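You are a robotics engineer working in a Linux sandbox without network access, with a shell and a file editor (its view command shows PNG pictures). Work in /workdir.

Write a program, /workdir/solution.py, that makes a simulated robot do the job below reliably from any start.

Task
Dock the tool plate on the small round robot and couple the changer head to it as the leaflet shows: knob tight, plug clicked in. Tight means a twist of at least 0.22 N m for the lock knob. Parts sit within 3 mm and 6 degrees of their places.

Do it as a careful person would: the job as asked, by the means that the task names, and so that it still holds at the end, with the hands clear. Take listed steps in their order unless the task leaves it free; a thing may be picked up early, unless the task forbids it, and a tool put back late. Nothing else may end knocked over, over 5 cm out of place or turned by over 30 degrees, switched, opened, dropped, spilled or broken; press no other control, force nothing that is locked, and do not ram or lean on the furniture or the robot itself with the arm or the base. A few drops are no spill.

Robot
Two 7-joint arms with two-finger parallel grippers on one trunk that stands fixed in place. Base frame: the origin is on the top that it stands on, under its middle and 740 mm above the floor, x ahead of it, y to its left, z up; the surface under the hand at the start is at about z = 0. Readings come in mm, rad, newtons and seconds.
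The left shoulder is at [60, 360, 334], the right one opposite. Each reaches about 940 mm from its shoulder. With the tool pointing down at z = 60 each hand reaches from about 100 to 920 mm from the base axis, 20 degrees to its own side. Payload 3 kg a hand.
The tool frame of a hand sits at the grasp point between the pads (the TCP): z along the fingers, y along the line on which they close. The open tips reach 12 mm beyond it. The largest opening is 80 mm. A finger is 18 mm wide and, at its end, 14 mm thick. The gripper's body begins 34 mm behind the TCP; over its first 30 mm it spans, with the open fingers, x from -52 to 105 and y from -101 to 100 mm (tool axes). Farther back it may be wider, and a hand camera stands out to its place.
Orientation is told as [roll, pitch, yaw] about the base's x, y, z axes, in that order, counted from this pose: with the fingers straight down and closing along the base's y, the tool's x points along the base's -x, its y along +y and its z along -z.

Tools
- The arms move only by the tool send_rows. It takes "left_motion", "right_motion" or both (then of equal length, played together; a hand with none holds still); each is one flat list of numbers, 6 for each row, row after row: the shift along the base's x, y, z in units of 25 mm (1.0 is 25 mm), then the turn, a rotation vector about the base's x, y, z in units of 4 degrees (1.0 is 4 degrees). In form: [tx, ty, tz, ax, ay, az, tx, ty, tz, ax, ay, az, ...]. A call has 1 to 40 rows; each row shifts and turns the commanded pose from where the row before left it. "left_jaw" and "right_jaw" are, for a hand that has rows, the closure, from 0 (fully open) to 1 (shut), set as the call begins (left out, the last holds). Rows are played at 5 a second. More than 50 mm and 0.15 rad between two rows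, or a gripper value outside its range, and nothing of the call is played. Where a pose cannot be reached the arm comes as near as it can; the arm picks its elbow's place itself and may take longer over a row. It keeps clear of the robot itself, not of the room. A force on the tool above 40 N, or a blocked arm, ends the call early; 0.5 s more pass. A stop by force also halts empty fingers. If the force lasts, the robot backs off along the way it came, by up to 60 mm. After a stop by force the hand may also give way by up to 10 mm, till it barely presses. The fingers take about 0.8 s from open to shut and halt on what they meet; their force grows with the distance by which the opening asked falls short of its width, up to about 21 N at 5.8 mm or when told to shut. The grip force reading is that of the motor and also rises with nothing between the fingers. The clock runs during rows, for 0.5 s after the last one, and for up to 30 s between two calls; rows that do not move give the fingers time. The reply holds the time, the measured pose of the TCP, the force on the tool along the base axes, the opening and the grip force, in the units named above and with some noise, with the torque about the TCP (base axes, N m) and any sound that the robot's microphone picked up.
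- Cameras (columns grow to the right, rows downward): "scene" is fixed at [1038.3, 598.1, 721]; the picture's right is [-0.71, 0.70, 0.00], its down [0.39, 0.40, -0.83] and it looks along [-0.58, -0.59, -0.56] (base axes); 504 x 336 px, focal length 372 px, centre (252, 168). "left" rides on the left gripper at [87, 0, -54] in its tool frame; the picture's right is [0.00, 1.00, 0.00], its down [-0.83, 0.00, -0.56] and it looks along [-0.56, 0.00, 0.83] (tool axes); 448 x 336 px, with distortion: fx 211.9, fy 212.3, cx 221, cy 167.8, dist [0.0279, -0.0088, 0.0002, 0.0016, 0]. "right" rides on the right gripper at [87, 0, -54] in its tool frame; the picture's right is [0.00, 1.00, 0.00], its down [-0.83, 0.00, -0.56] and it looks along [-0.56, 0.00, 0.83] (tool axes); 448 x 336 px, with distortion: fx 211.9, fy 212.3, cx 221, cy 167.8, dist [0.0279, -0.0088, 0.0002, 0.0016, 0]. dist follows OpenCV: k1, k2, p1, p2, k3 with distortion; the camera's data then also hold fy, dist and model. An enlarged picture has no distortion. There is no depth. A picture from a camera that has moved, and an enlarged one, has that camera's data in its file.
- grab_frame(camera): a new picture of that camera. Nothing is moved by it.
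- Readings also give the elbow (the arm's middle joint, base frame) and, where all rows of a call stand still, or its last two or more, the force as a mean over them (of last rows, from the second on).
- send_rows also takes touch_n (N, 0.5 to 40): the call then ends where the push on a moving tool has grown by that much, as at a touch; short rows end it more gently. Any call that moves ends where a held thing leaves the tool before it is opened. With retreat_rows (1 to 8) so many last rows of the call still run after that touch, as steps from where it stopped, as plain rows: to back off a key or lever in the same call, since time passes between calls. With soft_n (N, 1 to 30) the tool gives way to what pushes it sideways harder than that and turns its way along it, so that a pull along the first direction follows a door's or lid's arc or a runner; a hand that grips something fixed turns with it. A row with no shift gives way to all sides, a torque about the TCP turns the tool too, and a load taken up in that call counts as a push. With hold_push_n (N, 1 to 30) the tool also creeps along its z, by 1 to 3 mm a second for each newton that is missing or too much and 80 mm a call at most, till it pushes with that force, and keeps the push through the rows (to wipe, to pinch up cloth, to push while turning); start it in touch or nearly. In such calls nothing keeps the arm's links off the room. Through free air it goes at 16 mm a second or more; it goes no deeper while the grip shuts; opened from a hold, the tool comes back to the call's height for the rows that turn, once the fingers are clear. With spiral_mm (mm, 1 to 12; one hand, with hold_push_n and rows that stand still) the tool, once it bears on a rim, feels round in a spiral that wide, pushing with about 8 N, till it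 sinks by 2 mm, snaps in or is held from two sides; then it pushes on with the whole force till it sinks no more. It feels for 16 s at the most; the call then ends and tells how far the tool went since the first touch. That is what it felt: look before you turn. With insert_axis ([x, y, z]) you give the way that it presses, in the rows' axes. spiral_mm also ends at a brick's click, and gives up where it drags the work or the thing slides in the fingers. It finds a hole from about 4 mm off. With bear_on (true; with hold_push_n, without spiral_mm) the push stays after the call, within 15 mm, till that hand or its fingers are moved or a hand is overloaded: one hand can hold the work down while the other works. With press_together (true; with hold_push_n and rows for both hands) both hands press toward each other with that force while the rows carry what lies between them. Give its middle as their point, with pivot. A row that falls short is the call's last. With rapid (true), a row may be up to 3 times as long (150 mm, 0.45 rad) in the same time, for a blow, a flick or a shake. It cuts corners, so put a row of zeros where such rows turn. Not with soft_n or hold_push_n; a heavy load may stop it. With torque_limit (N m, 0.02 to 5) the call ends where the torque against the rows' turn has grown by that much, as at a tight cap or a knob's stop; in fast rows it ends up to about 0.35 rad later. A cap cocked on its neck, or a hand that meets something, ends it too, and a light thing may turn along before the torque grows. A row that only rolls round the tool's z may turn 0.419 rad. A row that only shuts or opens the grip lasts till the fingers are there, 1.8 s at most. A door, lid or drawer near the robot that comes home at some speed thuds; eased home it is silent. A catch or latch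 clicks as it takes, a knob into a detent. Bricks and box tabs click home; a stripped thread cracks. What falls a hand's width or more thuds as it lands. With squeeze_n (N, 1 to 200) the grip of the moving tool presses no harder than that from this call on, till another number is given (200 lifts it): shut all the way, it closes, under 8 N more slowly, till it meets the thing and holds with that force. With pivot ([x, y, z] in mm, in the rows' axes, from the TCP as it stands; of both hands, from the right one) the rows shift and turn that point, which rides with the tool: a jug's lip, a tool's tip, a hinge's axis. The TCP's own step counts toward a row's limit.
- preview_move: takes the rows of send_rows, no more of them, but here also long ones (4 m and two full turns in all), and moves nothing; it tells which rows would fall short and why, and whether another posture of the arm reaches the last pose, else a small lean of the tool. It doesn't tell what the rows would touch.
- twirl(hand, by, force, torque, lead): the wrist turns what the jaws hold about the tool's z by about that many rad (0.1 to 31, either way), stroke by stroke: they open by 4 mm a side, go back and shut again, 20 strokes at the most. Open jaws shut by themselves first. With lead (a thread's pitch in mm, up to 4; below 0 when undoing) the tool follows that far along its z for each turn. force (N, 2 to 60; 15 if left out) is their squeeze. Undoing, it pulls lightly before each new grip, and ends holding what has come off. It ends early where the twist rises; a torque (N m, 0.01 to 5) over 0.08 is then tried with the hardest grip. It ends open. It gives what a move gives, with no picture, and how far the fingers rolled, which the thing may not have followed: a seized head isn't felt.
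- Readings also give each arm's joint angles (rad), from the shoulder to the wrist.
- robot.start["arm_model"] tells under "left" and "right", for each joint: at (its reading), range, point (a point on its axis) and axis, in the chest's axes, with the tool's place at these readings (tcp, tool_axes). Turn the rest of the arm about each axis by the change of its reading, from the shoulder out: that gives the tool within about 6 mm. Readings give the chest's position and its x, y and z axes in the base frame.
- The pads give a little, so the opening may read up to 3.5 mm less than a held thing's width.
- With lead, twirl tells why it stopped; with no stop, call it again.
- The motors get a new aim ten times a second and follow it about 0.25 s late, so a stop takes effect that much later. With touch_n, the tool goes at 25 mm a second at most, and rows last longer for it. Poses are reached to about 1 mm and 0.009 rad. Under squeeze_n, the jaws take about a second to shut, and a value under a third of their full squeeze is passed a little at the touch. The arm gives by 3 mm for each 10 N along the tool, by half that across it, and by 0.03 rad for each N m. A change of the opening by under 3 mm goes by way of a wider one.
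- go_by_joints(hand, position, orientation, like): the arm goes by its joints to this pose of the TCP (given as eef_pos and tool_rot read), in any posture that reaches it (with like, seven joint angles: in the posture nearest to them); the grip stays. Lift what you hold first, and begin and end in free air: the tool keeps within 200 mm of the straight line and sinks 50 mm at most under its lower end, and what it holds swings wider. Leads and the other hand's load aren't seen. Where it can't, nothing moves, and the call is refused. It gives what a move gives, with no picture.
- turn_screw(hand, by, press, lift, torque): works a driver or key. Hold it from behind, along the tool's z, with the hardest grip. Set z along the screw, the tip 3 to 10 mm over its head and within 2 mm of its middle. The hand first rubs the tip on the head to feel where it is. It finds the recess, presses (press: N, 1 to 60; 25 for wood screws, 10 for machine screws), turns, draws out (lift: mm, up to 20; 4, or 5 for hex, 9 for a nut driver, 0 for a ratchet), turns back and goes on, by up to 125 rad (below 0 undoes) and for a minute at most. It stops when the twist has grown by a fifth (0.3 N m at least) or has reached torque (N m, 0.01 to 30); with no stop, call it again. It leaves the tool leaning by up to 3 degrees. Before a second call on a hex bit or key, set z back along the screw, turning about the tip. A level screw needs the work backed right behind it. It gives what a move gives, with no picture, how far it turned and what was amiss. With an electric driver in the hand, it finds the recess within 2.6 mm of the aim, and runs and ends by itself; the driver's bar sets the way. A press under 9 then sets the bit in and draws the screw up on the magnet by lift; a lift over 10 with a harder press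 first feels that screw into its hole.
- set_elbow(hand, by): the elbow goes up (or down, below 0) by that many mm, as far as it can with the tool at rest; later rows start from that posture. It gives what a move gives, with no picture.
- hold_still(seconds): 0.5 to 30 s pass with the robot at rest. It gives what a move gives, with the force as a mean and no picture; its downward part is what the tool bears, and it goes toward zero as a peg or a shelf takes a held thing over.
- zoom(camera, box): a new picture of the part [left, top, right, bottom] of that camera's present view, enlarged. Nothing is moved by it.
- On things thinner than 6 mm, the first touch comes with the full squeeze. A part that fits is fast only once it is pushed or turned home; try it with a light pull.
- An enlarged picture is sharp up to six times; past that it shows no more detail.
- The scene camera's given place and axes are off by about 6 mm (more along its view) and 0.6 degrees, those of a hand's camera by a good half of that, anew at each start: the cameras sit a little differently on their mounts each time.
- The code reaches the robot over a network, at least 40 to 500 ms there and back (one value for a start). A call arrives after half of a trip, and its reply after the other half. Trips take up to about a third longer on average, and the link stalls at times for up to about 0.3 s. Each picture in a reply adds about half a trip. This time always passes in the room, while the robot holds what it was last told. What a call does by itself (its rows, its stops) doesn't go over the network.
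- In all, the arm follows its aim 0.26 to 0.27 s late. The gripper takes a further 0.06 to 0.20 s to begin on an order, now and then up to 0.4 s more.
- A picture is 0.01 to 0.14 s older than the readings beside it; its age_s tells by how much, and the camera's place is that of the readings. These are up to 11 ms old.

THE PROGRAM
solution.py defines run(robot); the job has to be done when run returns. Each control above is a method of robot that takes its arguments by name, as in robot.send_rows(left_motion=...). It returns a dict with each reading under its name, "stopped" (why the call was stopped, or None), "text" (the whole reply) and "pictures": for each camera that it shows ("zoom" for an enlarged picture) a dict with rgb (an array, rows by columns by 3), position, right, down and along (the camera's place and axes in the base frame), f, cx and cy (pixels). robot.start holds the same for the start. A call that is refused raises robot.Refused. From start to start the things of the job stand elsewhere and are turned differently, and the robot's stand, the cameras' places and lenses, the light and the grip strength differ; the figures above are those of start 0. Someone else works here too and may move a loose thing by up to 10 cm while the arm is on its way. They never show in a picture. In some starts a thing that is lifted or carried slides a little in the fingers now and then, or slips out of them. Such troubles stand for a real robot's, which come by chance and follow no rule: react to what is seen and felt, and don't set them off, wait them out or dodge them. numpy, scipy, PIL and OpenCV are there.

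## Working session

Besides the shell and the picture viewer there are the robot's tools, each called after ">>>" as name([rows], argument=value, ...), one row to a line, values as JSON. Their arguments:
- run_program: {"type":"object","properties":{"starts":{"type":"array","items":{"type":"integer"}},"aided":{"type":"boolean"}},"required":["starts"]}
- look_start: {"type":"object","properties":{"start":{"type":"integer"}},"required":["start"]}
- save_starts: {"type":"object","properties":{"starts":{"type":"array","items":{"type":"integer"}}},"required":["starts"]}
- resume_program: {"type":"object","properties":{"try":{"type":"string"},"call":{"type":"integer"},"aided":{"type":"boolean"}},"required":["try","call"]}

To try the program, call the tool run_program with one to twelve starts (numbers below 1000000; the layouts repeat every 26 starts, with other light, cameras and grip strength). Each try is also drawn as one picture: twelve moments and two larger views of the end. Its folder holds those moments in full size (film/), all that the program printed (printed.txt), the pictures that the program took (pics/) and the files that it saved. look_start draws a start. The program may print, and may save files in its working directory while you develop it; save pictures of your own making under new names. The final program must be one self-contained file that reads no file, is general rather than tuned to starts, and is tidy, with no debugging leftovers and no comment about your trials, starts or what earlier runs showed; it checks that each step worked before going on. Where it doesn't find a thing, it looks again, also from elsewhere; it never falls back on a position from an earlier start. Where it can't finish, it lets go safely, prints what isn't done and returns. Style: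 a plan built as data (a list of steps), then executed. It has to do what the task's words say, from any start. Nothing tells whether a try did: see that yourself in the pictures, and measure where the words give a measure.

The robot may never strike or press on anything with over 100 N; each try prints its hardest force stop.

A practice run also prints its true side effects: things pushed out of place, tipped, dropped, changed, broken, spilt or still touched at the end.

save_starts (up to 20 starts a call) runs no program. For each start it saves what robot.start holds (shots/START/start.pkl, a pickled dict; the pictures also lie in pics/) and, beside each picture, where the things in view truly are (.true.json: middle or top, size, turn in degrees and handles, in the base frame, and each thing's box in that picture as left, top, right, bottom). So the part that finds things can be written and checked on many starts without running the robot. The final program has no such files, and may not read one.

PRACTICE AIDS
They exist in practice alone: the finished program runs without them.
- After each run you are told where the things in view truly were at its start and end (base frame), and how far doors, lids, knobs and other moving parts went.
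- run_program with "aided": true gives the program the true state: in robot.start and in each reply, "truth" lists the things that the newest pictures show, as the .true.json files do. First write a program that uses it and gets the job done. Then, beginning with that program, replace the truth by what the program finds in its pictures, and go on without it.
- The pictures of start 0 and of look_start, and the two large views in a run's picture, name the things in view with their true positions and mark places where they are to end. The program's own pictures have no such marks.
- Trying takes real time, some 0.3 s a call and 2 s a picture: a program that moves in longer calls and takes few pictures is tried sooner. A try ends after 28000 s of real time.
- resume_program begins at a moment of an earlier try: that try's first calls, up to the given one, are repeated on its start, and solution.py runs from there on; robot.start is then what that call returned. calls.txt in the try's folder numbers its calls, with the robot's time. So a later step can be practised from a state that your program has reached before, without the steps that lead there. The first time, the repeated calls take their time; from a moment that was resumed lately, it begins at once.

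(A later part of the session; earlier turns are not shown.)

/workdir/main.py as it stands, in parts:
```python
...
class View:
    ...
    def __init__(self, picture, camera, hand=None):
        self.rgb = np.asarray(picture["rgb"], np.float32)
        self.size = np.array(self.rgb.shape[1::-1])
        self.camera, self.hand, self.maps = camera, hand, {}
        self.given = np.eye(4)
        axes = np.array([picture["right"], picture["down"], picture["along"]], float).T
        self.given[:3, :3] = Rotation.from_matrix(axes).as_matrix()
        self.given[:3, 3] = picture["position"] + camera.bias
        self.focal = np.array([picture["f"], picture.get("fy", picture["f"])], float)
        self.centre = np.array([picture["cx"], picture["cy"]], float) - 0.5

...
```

>>> run_program(starts=[244,245,246,247,248,249,250,251,252,253])

```text
start 244: the program ran to its end; ended at 683 s after 378 calls; force stops 0; side effects: none; picture: runs/043_start244/film.png
truly, at the start (base frame, mm): blue rest post middle [809.0, -159.0, 25.0], turned -92.0 degrees; orange rest post middle [757.0, -24.0, 25.0], turned 29.0 degrees; oval tool plate middle [345.0, 42.0, 27.0], turned -42.0 degrees; guide pin middle [910.0, -147.0, 18.0], turned -159.0 degrees; guide pin middle [642.0, 110.0, 18.0], turned 24.0 degrees; changer head middle [486.0, -262.0, 13.0], turned -3.0 degrees; lock knob middle [704.0, 124.0, 9.0], turned 133.0 degrees; code plug middle [818.0, 109.0, 22.0], turned -126.0 degrees; small round robot middle [600.0, -80.0, 50.0], turned -180.0 degrees; leaflet middle [843.0, -348.0, 133.0], turned 174.0 degrees
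truly, at the end (base frame, mm): blue rest post middle [638.0, -80.0, 113.0], turned -143.0 degrees; orange rest post middle [562.0, -80.0, 113.0], turned 106.0 degrees; oval tool plate middle [600.0, -80.0, 151.0], turned 180.0 degrees; guide pin middle [621.0, -95.0, 146.0], turned 176.0 degrees; guide pin middle [580.0, -95.0, 146.0], turned -19.0 degrees; changer head middle [602.0, -80.0, 153.0], turned -180.0 degrees; lock knob middle [600.0, -80.0, 175.0], turned 163.0 degrees; code plug middle [537.0, -80.0, 178.0], turned -20.0 degrees; small round robot middle [600.0, -80.0, 50.0], turned 180.0 degrees
blue post: done
orange post: done
plate: done
pin 1: the pin 1 has left the fingers
pin 1: the pin 1 has left the fingers
pin 1: the pin 1 has left the fingers
pin 1: done
pin 2: done
head: done
knob: tightened with 0.39 N m
knob: done
plug: done
The job is done.

start 245: the program ran to its end; ended at 711 s after 408 calls; force stops 0; side effects: none; picture: runs/043_start245/film.png
truly, at the start (base frame, mm): blue rest post middle [488.0, 12.0, 25.0], turned 21.0 degrees; orange rest post middle [132.0, -96.0, 25.0], turned -128.0 degrees; oval tool plate middle [285.0, -425.0, 27.0], turned -69.0 degrees; guide pin middle [174.0, 73.0, 18.0], turned 18.0 degrees; guide pin middle [255.0, -225.0, 18.0], turned -56.0 degrees; changer head middle [540.0, -367.0, 13.0], turned 10.0 degrees; lock knob middle [266.0, -23.0, 9.0], turned -102.0 degrees; code plug middle [537.0, 142.0, 22.0], turned -144.0 degrees; leaflet middle [706.0, 68.0, 133.0], turned -85.0 degrees; small round robot middle [430.0, -150.0, 50.0], turned -90.0 degrees; peg holder middle [410.0, 120.0, 9.0], turned -90.0 degrees
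truly, at the end (base frame, mm): blue rest post middle [430.0, -111.0, 113.0], turned 34.0 degrees; oval tool plate middle [430.0, -149.0, 151.0], turned -90.0 degrees; changer head middle [431.0, -146.0, 153.0], turned -89.0 degrees; lock knob middle [430.0, -149.0, 175.0], turned -13.0 degrees; code plug middle [431.0, -212.0, 178.0], turned 126.0 degrees; peg holder middle [410.0, 120.0, 9.0], turned -90.0 degrees; small round robot middle [430.0, -150.0, 50.0], turned -90.0 degrees; leaflet middle [706.0, 68.0, 133.0], turned -85.0 degrees
blue post: done
orange post: the orange post has left the fingers
orange post: the orange post has left the fingers
orange post: done
plate: done
pin 1: done
pin 2: the pin 2 has left the fingers
pin 2: done
head: done
knob: tightened with 0.37 N m
knob: done
plug: done
The job is done.

start 246: the program ran to its end; ended at 658 s after 342 calls; force stops 0; side effects: none; picture: runs/043_start246/film.png
truly, at the start (base frame, mm): blue rest post middle [773.0, 25.0, 25.0], turned -95.0 degrees; orange rest post middle [324.0, 113.0, 25.0], turned -154.0 degrees; oval tool plate middle [442.0, 170.0, 27.0], turned 70.0 degrees; guide pin middle [604.0, 62.0, 18.0], turned 66.0 degrees; guide pin middle [572.0, 23.0, 18.0], turned -123.0 degrees; changer head middle [151.0, -101.0, 13.0], turned -179.0 degrees; lock knob middle [267.0, 104.0, 9.0], turned 97.0 degrees; code plug middle [651.0, -148.0, 22.0], turned 69.0 degrees; peg holder middle [670.0, -60.0, 9.0], turned -180.0 degrees; small round robot middle [400.0, -80.0, 50.0], turned -180.0 degrees; leaflet middle [778.0, -338.0, 133.0], turned 163.0 degrees
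truly, at the end (base frame, mm): blue rest post middle [438.0, -80.0, 113.0], turned -15.0 degrees; oval tool plate middle [400.0, -80.0, 151.0], turned -179.0 degrees; guide pin middle [420.0, -95.0, 146.0], turned 68.0 degrees; guide pin middle [380.0, -96.0, 146.0], turned -60.0 degrees; changer head middle [402.0, -80.0, 153.0], turned -179.0 degrees; lock knob middle [400.0, -80.0, 175.0], turned 174.0 degrees; code plug middle [336.0, -80.0, 178.0], turned -74.0 degrees; small round robot middle [400.0, -80.0, 50.0], turned 180.0 degrees; peg holder middle [670.0, -60.0, 9.0], turned -180.0 degrees; leaflet middle [778.0, -338.0, 133.0], turned 163.0 degrees
blue post: done
orange post: done
plate: the plate is not where it was
plate: done
pin 1: done
pin 2: done
head: done
knob: tightened with 0.38 N m
knob: done
plug: the plug has left the fingers
plug: done
The job is done.

start 247: the program ran to its end; ended at 591 s after 290 calls; force stops 0; side effects: none; picture: runs/043_start247/film.png
truly, at the start (base frame, mm): blue rest post middle [556.0, -14.0, 25.0], turned 0.0 degrees; orange rest post middle [578.0, 32.0, 25.0], turned 127.0 degrees; oval tool plate middle [160.0, 141.0, 27.0], turned 113.0 degrees; guide pin middle [498.0, 140.0, 18.0], turned -92.0 degrees; guide pin middle [594.0, -136.0, 18.0], turned 52.0 degrees; changer head middle [157.0, -105.0, 13.0], turned -119.0 degrees; lock knob middle [577.0, 166.0, 9.0], turned 1.0 degrees; code plug middle [787.0, 86.0, 22.0], turned 109.0 degrees; leaflet middle [676.0, -363.0, 133.0], turned 173.0 degrees; peg holder middle [670.0, -60.0, 9.0], turned -180.0 degrees; small round robot middle [400.0, -80.0, 50.0], turned -180.0 degrees
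truly, at the end (base frame, mm): blue rest post middle [438.0, -80.0, 113.0], turned 78.0 degrees; orange rest post middle [362.0, -80.0, 113.0], turned 147.0 degrees; oval tool plate middle [400.0, -80.0, 151.0], turned -180.0 degrees; guide pin middle [421.0, -95.0, 146.0], turned -46.0 degrees; guide pin middle [381.0, -95.0, 146.0], turned 81.0 degrees; changer head middle [402.0, -80.0, 153.0], turned -180.0 degrees; lock knob middle [400.0, -80.0, 175.0], turned 62.0 degrees; code plug middle [336.0, -81.0, 178.0], turned -159.0 degrees; small round robot middle [400.0, -80.0, 50.0], turned 180.0 degrees; peg holder middle [670.0, -60.0, 9.0], turned -180.0 degrees; leaflet middle [676.0, -363.0, 133.0], turned 173.0 degrees
blue post: done
orange post: done
plate: done
pin 1: done
pin 2: done
head: done
knob: tightened with 0.36 N m
knob: done
plug: done
The job is done.

start 248: the program ran to its end; ended at 590 s after 313 calls; force stops 0; side effects: none; picture: runs/043_start248/film.png
truly, at the start (base frame, mm): blue rest post middle [377.0, 295.0, 25.0], turned 43.0 degrees; orange rest post middle [592.0, 139.0, 25.0], turned 99.0 degrees; oval tool plate middle [206.0, -302.0, 27.0], turned 33.0 degrees; changer head middle [542.0, -344.0, 13.0], turned -11.0 degrees; lock knob middle [251.0, -42.0, 9.0], turned 116.0 degrees; code plug middle [559.0, 220.0, 22.0], turned 47.0 degrees; leaflet middle [744.0, 159.0, 133.0], turned -93.0 degrees; small round robot middle [430.0, -150.0, 50.0], turned -90.0 degrees; peg holder middle [410.0, 120.0, 9.0], turned -90.0 degrees
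truly, at the end (base frame, mm): orange rest post middle [430.0, -188.0, 113.0], turned 17.0 degrees; oval tool plate middle [430.0, -149.0, 151.0], turned -90.0 degrees; changer head middle [430.0, -147.0, 153.0], turned -90.0 degrees; lock knob middle [430.0, -149.0, 175.0], turned 177.0 degrees; code plug middle [430.0, -213.0, 178.0], turned 78.0 degrees; peg holder middle [410.0, 120.0, 9.0], turned -90.0 degrees; small round robot middle [430.0, -150.0, 50.0], turned -90.0 degrees; leaflet middle [744.0, 159.0, 133.0], turned -93.0 degrees
blue post: the blue post has left the fingers
blue post: done
orange post: done
plate: done
pin 1: done
pin 2: done
head: done
knob: tightened with 0.36 N m
knob: done
plug: done
The job is done.

start 249: the program ran to its end; ended at 590 s after 336 calls; force stops 0; side effects: none; picture: runs/043_start249/film.png
truly, at the start (base frame, mm): blue rest post middle [749.0, 60.0, 25.0], turned 116.0 degrees; orange rest post middle [713.0, -142.0, 25.0], turned -151.0 degrees; oval tool plate middle [261.0, 131.0, 27.0], turned -3.0 degrees; guide pin middle [589.0, -149.0, 18.0], turned -121.0 degrees; guide pin middle [570.0, 34.0, 18.0], turned 120.0 degrees; changer head middle [113.0, -143.0, 13.0], turned 101.0 degrees; lock knob middle [593.0, 133.0, 9.0], turned 143.0 degrees; code plug middle [388.0, 157.0, 22.0], turned -146.0 degrees; leaflet middle [576.0, -334.0, 133.0], turned 177.0 degrees; peg holder middle [670.0, -60.0, 9.0], turned -180.0 degrees; small round robot middle [400.0, -80.0, 50.0], turned -180.0 degrees
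truly, at the end (base frame, mm): blue rest post middle [438.0, -80.0, 113.0], turned -145.0 degrees; oval tool plate middle [399.0, -80.0, 151.0], turned -179.0 degrees; guide pin middle [380.0, -95.0, 146.0], turned 165.0 degrees; guide pin middle [420.0, -94.0, 146.0], turned 15.0 degrees; changer head middle [402.0, -80.0, 153.0], turned -179.0 degrees; lock knob middle [399.0, -80.0, 175.0], turned -140.0 degrees; code plug middle [335.0, -81.0, 178.0], turned -116.0 degrees; small round robot middle [400.0, -80.0, 50.0], turned 180.0 degrees; leaflet middle [576.0, -334.0, 133.0], turned 177.0 degrees; peg holder middle [670.0, -60.0, 9.0], turned -180.0 degrees
blue post: done
orange post: done
plate: done
pin 1: done
pin 2: done
head: the head is not where it was
head: the head has left the fingers
head: done
knob: tightened with 0.37 N m
knob: done
plug: done
The job is done.

start 250: the program ran to its end; ended at 756 s after 329 calls; force stops 0; side effects: none; picture: runs/043_start250/film.png
truly, at the start (base frame, mm): blue rest post middle [662.0, -162.0, 25.0], turned -71.0 degrees; orange rest post middle [566.0, -28.0, 25.0], turned -170.0 degrees; oval tool plate middle [497.0, 158.0, 27.0], turned -18.0 degrees; guide pin middle [562.0, -159.0, 18.0], turned -177.0 degrees; guide pin middle [580.0, 226.0, 18.0], turned 3.0 degrees; changer head middle [191.0, -86.0, 13.0], turned 92.0 degrees; lock knob middle [589.0, -223.0, 9.0], turned -97.0 degrees; code plug middle [606.0, 72.0, 22.0], turned 91.0 degrees; leaflet middle [602.0, -378.0, 133.0], turned -179.0 degrees; peg holder middle [670.0, -60.0, 9.0], turned -180.0 degrees; small round robot middle [400.0, -80.0, 50.0], turned -180.0 degrees
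truly, at the end (base frame, mm): blue rest post middle [438.0, -80.0, 113.0], turned 82.0 degrees; orange rest post middle [362.0, -80.0, 113.0], turned 129.0 degrees; oval tool plate middle [401.0, -80.0, 151.0], turned -180.0 degrees; guide pin middle [420.0, -95.0, 146.0], turned 152.0 degrees; guide pin middle [380.0, -95.0, 146.0], turned -29.0 degrees; changer head middle [402.0, -80.0, 153.0], turned -180.0 degrees; lock knob middle [401.0, -80.0, 175.0], turned 55.0 degrees; code plug middle [336.0, -80.0, 178.0], turned 91.0 degrees; small round robot middle [400.0, -80.0, 50.0], turned 180.0 degrees; leaflet middle [602.0, -378.0, 133.0], turned -179.0 degrees; peg holder middle [670.0, -60.0, 9.0], turned -180.0 degrees
blue post: done
orange post: done
plate: done
pin 1: done
pin 2: done
head: done
knob: tightened with 0.39 N m
knob: done
plug: done
The job is done.

start 251: the program ran to its end; ended at 607 s after 294 calls; force stops 0; side effects: none; picture: runs/043_start251/film.png
truly, at the start (base frame, mm): blue rest post middle [624.0, 54.0, 25.0], turned 17.0 degrees; orange rest post middle [785.0, 29.0, 25.0], turned 55.0 degrees; oval tool plate middle [312.0, 203.0, 27.0], turned -8.0 degrees; guide pin middle [782.0, -222.0, 18.0], turned 0.0 degrees; guide pin middle [596.0, 96.0, 18.0], turned 73.0 degrees; changer head middle [208.0, -66.0, 13.0], turned -42.0 degrees; lock knob middle [554.0, 146.0, 9.0], turned -53.0 degrees; code plug middle [608.0, -95.0, 22.0], turned 14.0 degrees; small round robot middle [450.0, -80.0, 50.0], turned -180.0 degrees; leaflet middle [597.0, -383.0, 133.0], turned 178.0 degrees; peg holder middle [720.0, -60.0, 9.0], turned -180.0 degrees
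truly, at the end (base frame, mm): blue rest post middle [488.0, -80.0, 113.0], turned -84.0 degrees; orange rest post middle [412.0, -80.0, 113.0], turned 100.0 degrees; oval tool plate middle [451.0, -80.0, 151.0], turned 179.0 degrees; guide pin middle [430.0, -94.0, 146.0], turned 14.0 degrees; guide pin middle [470.0, -95.0, 146.0], turned 88.0 degrees; changer head middle [452.0, -79.0, 153.0], turned 179.0 degrees; lock knob middle [451.0, -80.0, 175.0], turned -68.0 degrees; code plug middle [386.0, -78.0, 178.0], turned 89.0 degrees; leaflet middle [597.0, -383.0, 133.0], turned 178.0 degrees; small round robot middle [450.0, -80.0, 50.0], turned 180.0 degrees; peg holder middle [720.0, -60.0, 9.0], turned -180.0 degrees
blue post: done
orange post: done
plate: done
pin 1: done
pin 2: done
head: done
knob: tightened with 0.35 N m
knob: done
plug: done
The job is done.

start 252: the program ran to its end; ended at 652 s after 299 calls; force stops 0; side effects: none; picture: runs/043_start252/film.png
truly, at the start (base frame, mm): blue rest post middle [484.0, -12.0, 25.0], turned 79.0 degrees; orange rest post middle [477.0, 57.0, 25.0], turned -31.0 degrees; oval tool plate middle [297.0, -418.0, 27.0], turned 95.0 degrees; guide pin middle [447.0, 19.0, 18.0], turned 46.0 degrees; changer head middle [558.0, -415.0, 13.0], turned 88.0 degrees; lock knob middle [184.0, -26.0, 9.0], turned -102.0 degrees; code plug middle [239.0, 52.0, 22.0], turned 166.0 degrees; leaflet middle [626.0, -67.0, 133.0], turned -92.0 degrees; peg holder middle [360.0, 70.0, 9.0], turned -90.0 degrees; small round robot middle [380.0, -200.0, 50.0], turned -90.0 degrees
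truly, at the end (base frame, mm): blue rest post middle [380.0, -162.0, 113.0], turned -33.0 degrees; orange rest post middle [380.0, -238.0, 113.0], turned -147.0 degrees; oval tool plate middle [380.0, -200.0, 151.0], turned -89.0 degrees; guide pin middle [395.0, -219.0, 146.0], turned 124.0 degrees; changer head middle [380.0, -198.0, 153.0], turned -89.0 degrees; lock knob middle [380.0, -200.0, 175.0], turned -55.0 degrees; code plug middle [381.0, -264.0, 178.0], turned -104.0 degrees; peg holder middle [360.0, 70.0, 9.0], turned -90.0 degrees; leaflet middle [626.0, -67.0, 133.0], turned -92.0 degrees; small round robot middle [380.0, -200.0, 50.0], turned -90.0 degrees
blue post: done
orange post: done
plate: done
pin 1: done
pin 2: done
head: done
knob: tightened with 0.38 N m
knob: done
plug: done
The job is done.

start 253: the program ran to its end; ended at 550 s after 293 calls; force stops 0; side effects: none; picture: runs/043_start253/film.png
truly, at the start (base frame, mm): blue rest post middle [493.0, 38.0, 25.0], turned -92.0 degrees; orange rest post middle [338.0, 36.0, 25.0], turned -80.0 degrees; oval tool plate middle [340.0, -366.0, 27.0], turned 76.0 degrees; guide pin middle [273.0, -39.0, 18.0], turned 103.0 degrees; guide pin middle [288.0, 19.0, 18.0], turned 147.0 degrees; changer head middle [571.0, -404.0, 13.0], turned 94.0 degrees; lock knob middle [273.0, 84.0, 9.0], turned 81.0 degrees; code plug middle [482.0, 243.0, 22.0], turned 159.0 degrees; leaflet middle [718.0, 43.0, 133.0], turned -80.0 degrees; small round robot middle [430.0, -150.0, 50.0], turned -90.0 degrees; peg holder middle [410.0, 120.0, 9.0], turned -90.0 degrees
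truly, at the end (base frame, mm): blue rest post middle [430.0, -112.0, 113.0], turned -103.0 degrees; orange rest post middle [430.0, -188.0, 113.0], turned -79.0 degrees; oval tool plate middle [430.0, -150.0, 151.0], turned -90.0 degrees; changer head middle [430.0, -148.0, 153.0], turned -90.0 degrees; lock knob middle [430.0, -150.0, 175.0], turned 43.0 degrees; code plug middle [430.0, -214.0, 178.0], turned 174.0 degrees; peg holder middle [410.0, 120.0, 9.0], turned -90.0 degrees; small round robot middle [430.0, -150.0, 50.0], turned -90.0 degrees; leaflet middle [718.0, 43.0, 133.0], turned -80.0 degrees
blue post: done
orange post: done
plate: done
pin 1: done
pin 2: done
head: done
knob: tightened with 0.37 N m
knob: done
plug: done
The job is done.
```

```bash
cd /workdir && for s in 244 245 246 247 248 249 250 251 252 253; do python3 - <<EOF
L=[l.split()[3] for l in open('runs/043_start$s/calls.txt') if l[0].isdigit()]
i=max(k for k,n in enumerate(L) if n=='zoom')
print($s,'after last picture:',L[i+1:])
EOF
done
python3 - <<'EOF'
import cv2,glob,numpy as np
rows=[]
for s in (245,248,252,253):
    P=sorted(glob.glob(f'/workdir/runs/043_start{s}/pics/*zoom.png'))
    print(s,len(P))
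    ims=[]
    for p in P[-9:]:
        im=cv2.resize(cv2.imread(p),(210,210),interpolation=cv2.INTER_AREA); cv2.putText(im,f'{s}:'+p.split('/')[-1][:3],(3,14),0,.45,(0,255,255),1); ims.append(im)
    rows.append(np.hstack(ims))
cv2.imwrite('/workdir/v/last043.png',np.vstack(rows))
EOF
```

```text
244 after last picture: ['preview_move', 'send_rows']
245 after last picture: ['preview_move', 'send_rows']
246 after last picture: ['preview_move', 'send_rows']
247 after last picture: ['preview_move', 'send_rows']
248 after last picture: ['preview_move', 'send_rows']
249 after last picture: ['preview_move', 'send_rows']
250 after last picture: ['preview_move', 'send_rows']
251 after last picture: ['preview_move', 'send_rows']
252 after last picture: ['preview_move', 'send_rows']
253 after last picture: ['preview_move', 'send_rows']
245 73
248 57
252 52
253 52
```

View /workdir/v/last043.png

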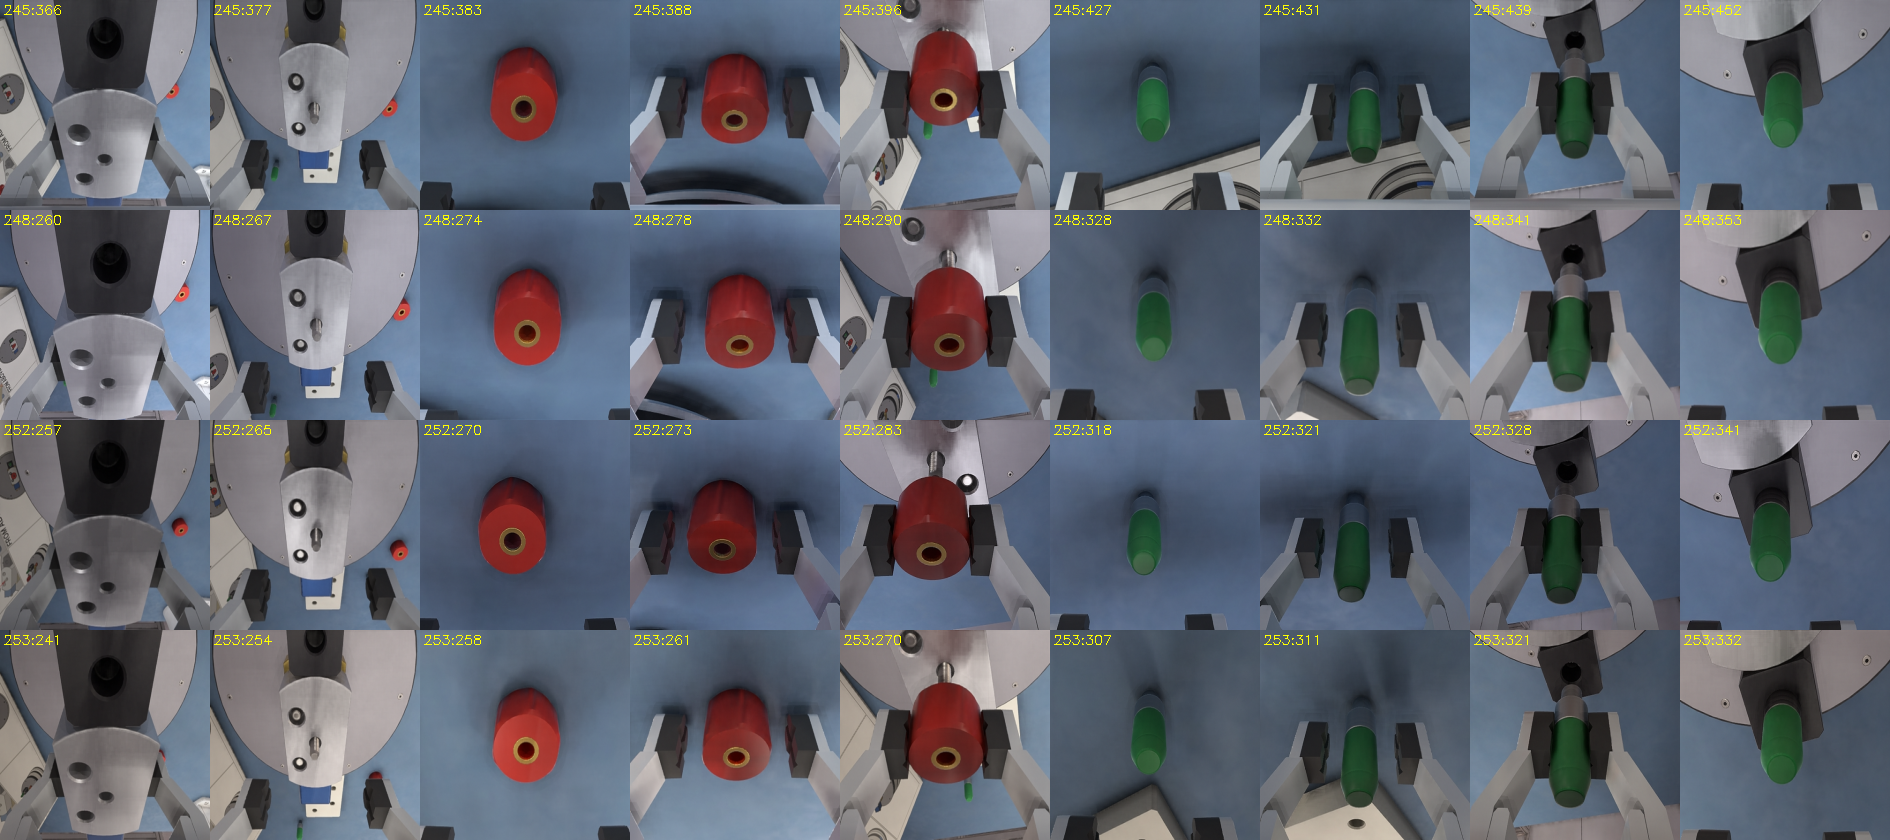

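```bash
cd /workdir && python3 - <<'EOF'
import cv2,glob,json,numpy as np
seats={245:(430,-188),246:(362,-80),248:(430,-112),249:(362,-80)}
rows=[]
for s,(x,y) in seats.items():
    ims=[]
    for p in sorted(glob.glob(f'/workdir/runs/043_start{s}/pics/*zoom.png')):
        c=json.load(open(p[:-3]+'json')); e,a=np.array(c['position']),np.array(c['along'])
        d=np.array([x,y,113.])-e; im=cv2.imread(p)
        u=c['cx']+c['f']*(d@c['right'])/(d@a); v=c['cy']+c['f']*(d@c['down'])/(d@a)
        if np.hypot(u-im.shape[1]/2,v-im.shape[0]/2)<0.1*im.shape[0] and np.linalg.norm(d)<220:
            im=cv2.resize(im,(260,260),interpolation=cv2.INTER_AREA); cv2.putText(im,f'{s}:'+p.split('/')[-1][:3],(3,14),0,.45,(0,255,255),1); ims.append(im)
    print(s,len(ims)); rows.append(ims[0] if ims else np.zeros((260,260,3),np.uint8))
cv2.imwrite('/workdir/v/posts043.png',np.hstack(rows))
EOF
cmp solution.py main.py && cmp solution.py runs/043_start253/solution.py && echo "solution.py is the tested final build"
```

```text
245 2
246 3
248 3
249 2
solution.py is the tested final build
```

View /workdir/v/posts043.png

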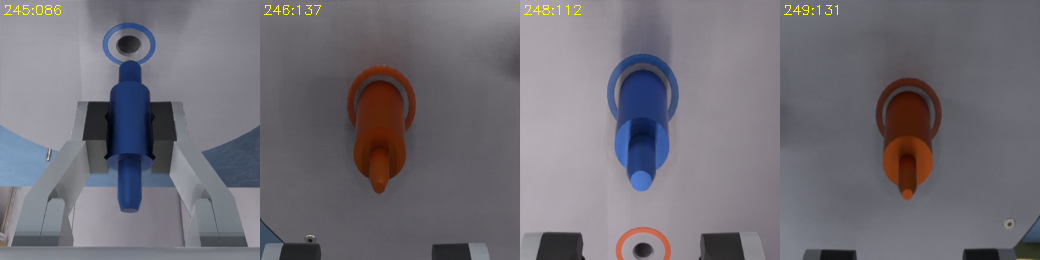

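```bash
cd /workdir && python3 - <<'EOF'
import cv2,glob,json,numpy as np
ims=[]
for p in sorted(glob.glob('/workdir/runs/043_start245/pics/*zoom.png')):
    c=json.load(open(p[:-3]+'json')); e,a=np.array(c['position']),np.array(c['along'])
    d=np.array([430,-188,113.])-e; im=cv2.imread(p)
    u=c['cx']+c['f']*(d@c['right'])/(d@a); v=c['cy']+c['f']*(d@c['down'])/(d@a)
    if np.hypot(u-im.shape[1]/2,v-im.shape[0]/2)<0.1*im.shape[0] and np.linalg.norm(d)<220: ims.append(cv2.resize(im,(300,300),interpolation=cv2.INTER_AREA))
cv2.imwrite('/workdir/v/posts245.png',ims[-1])
EOF
```

```text
(no output)
```

View /workdir/v/posts245.png

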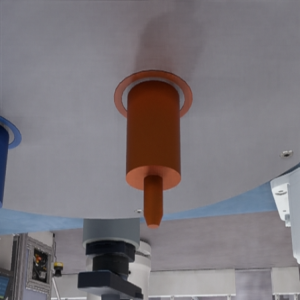

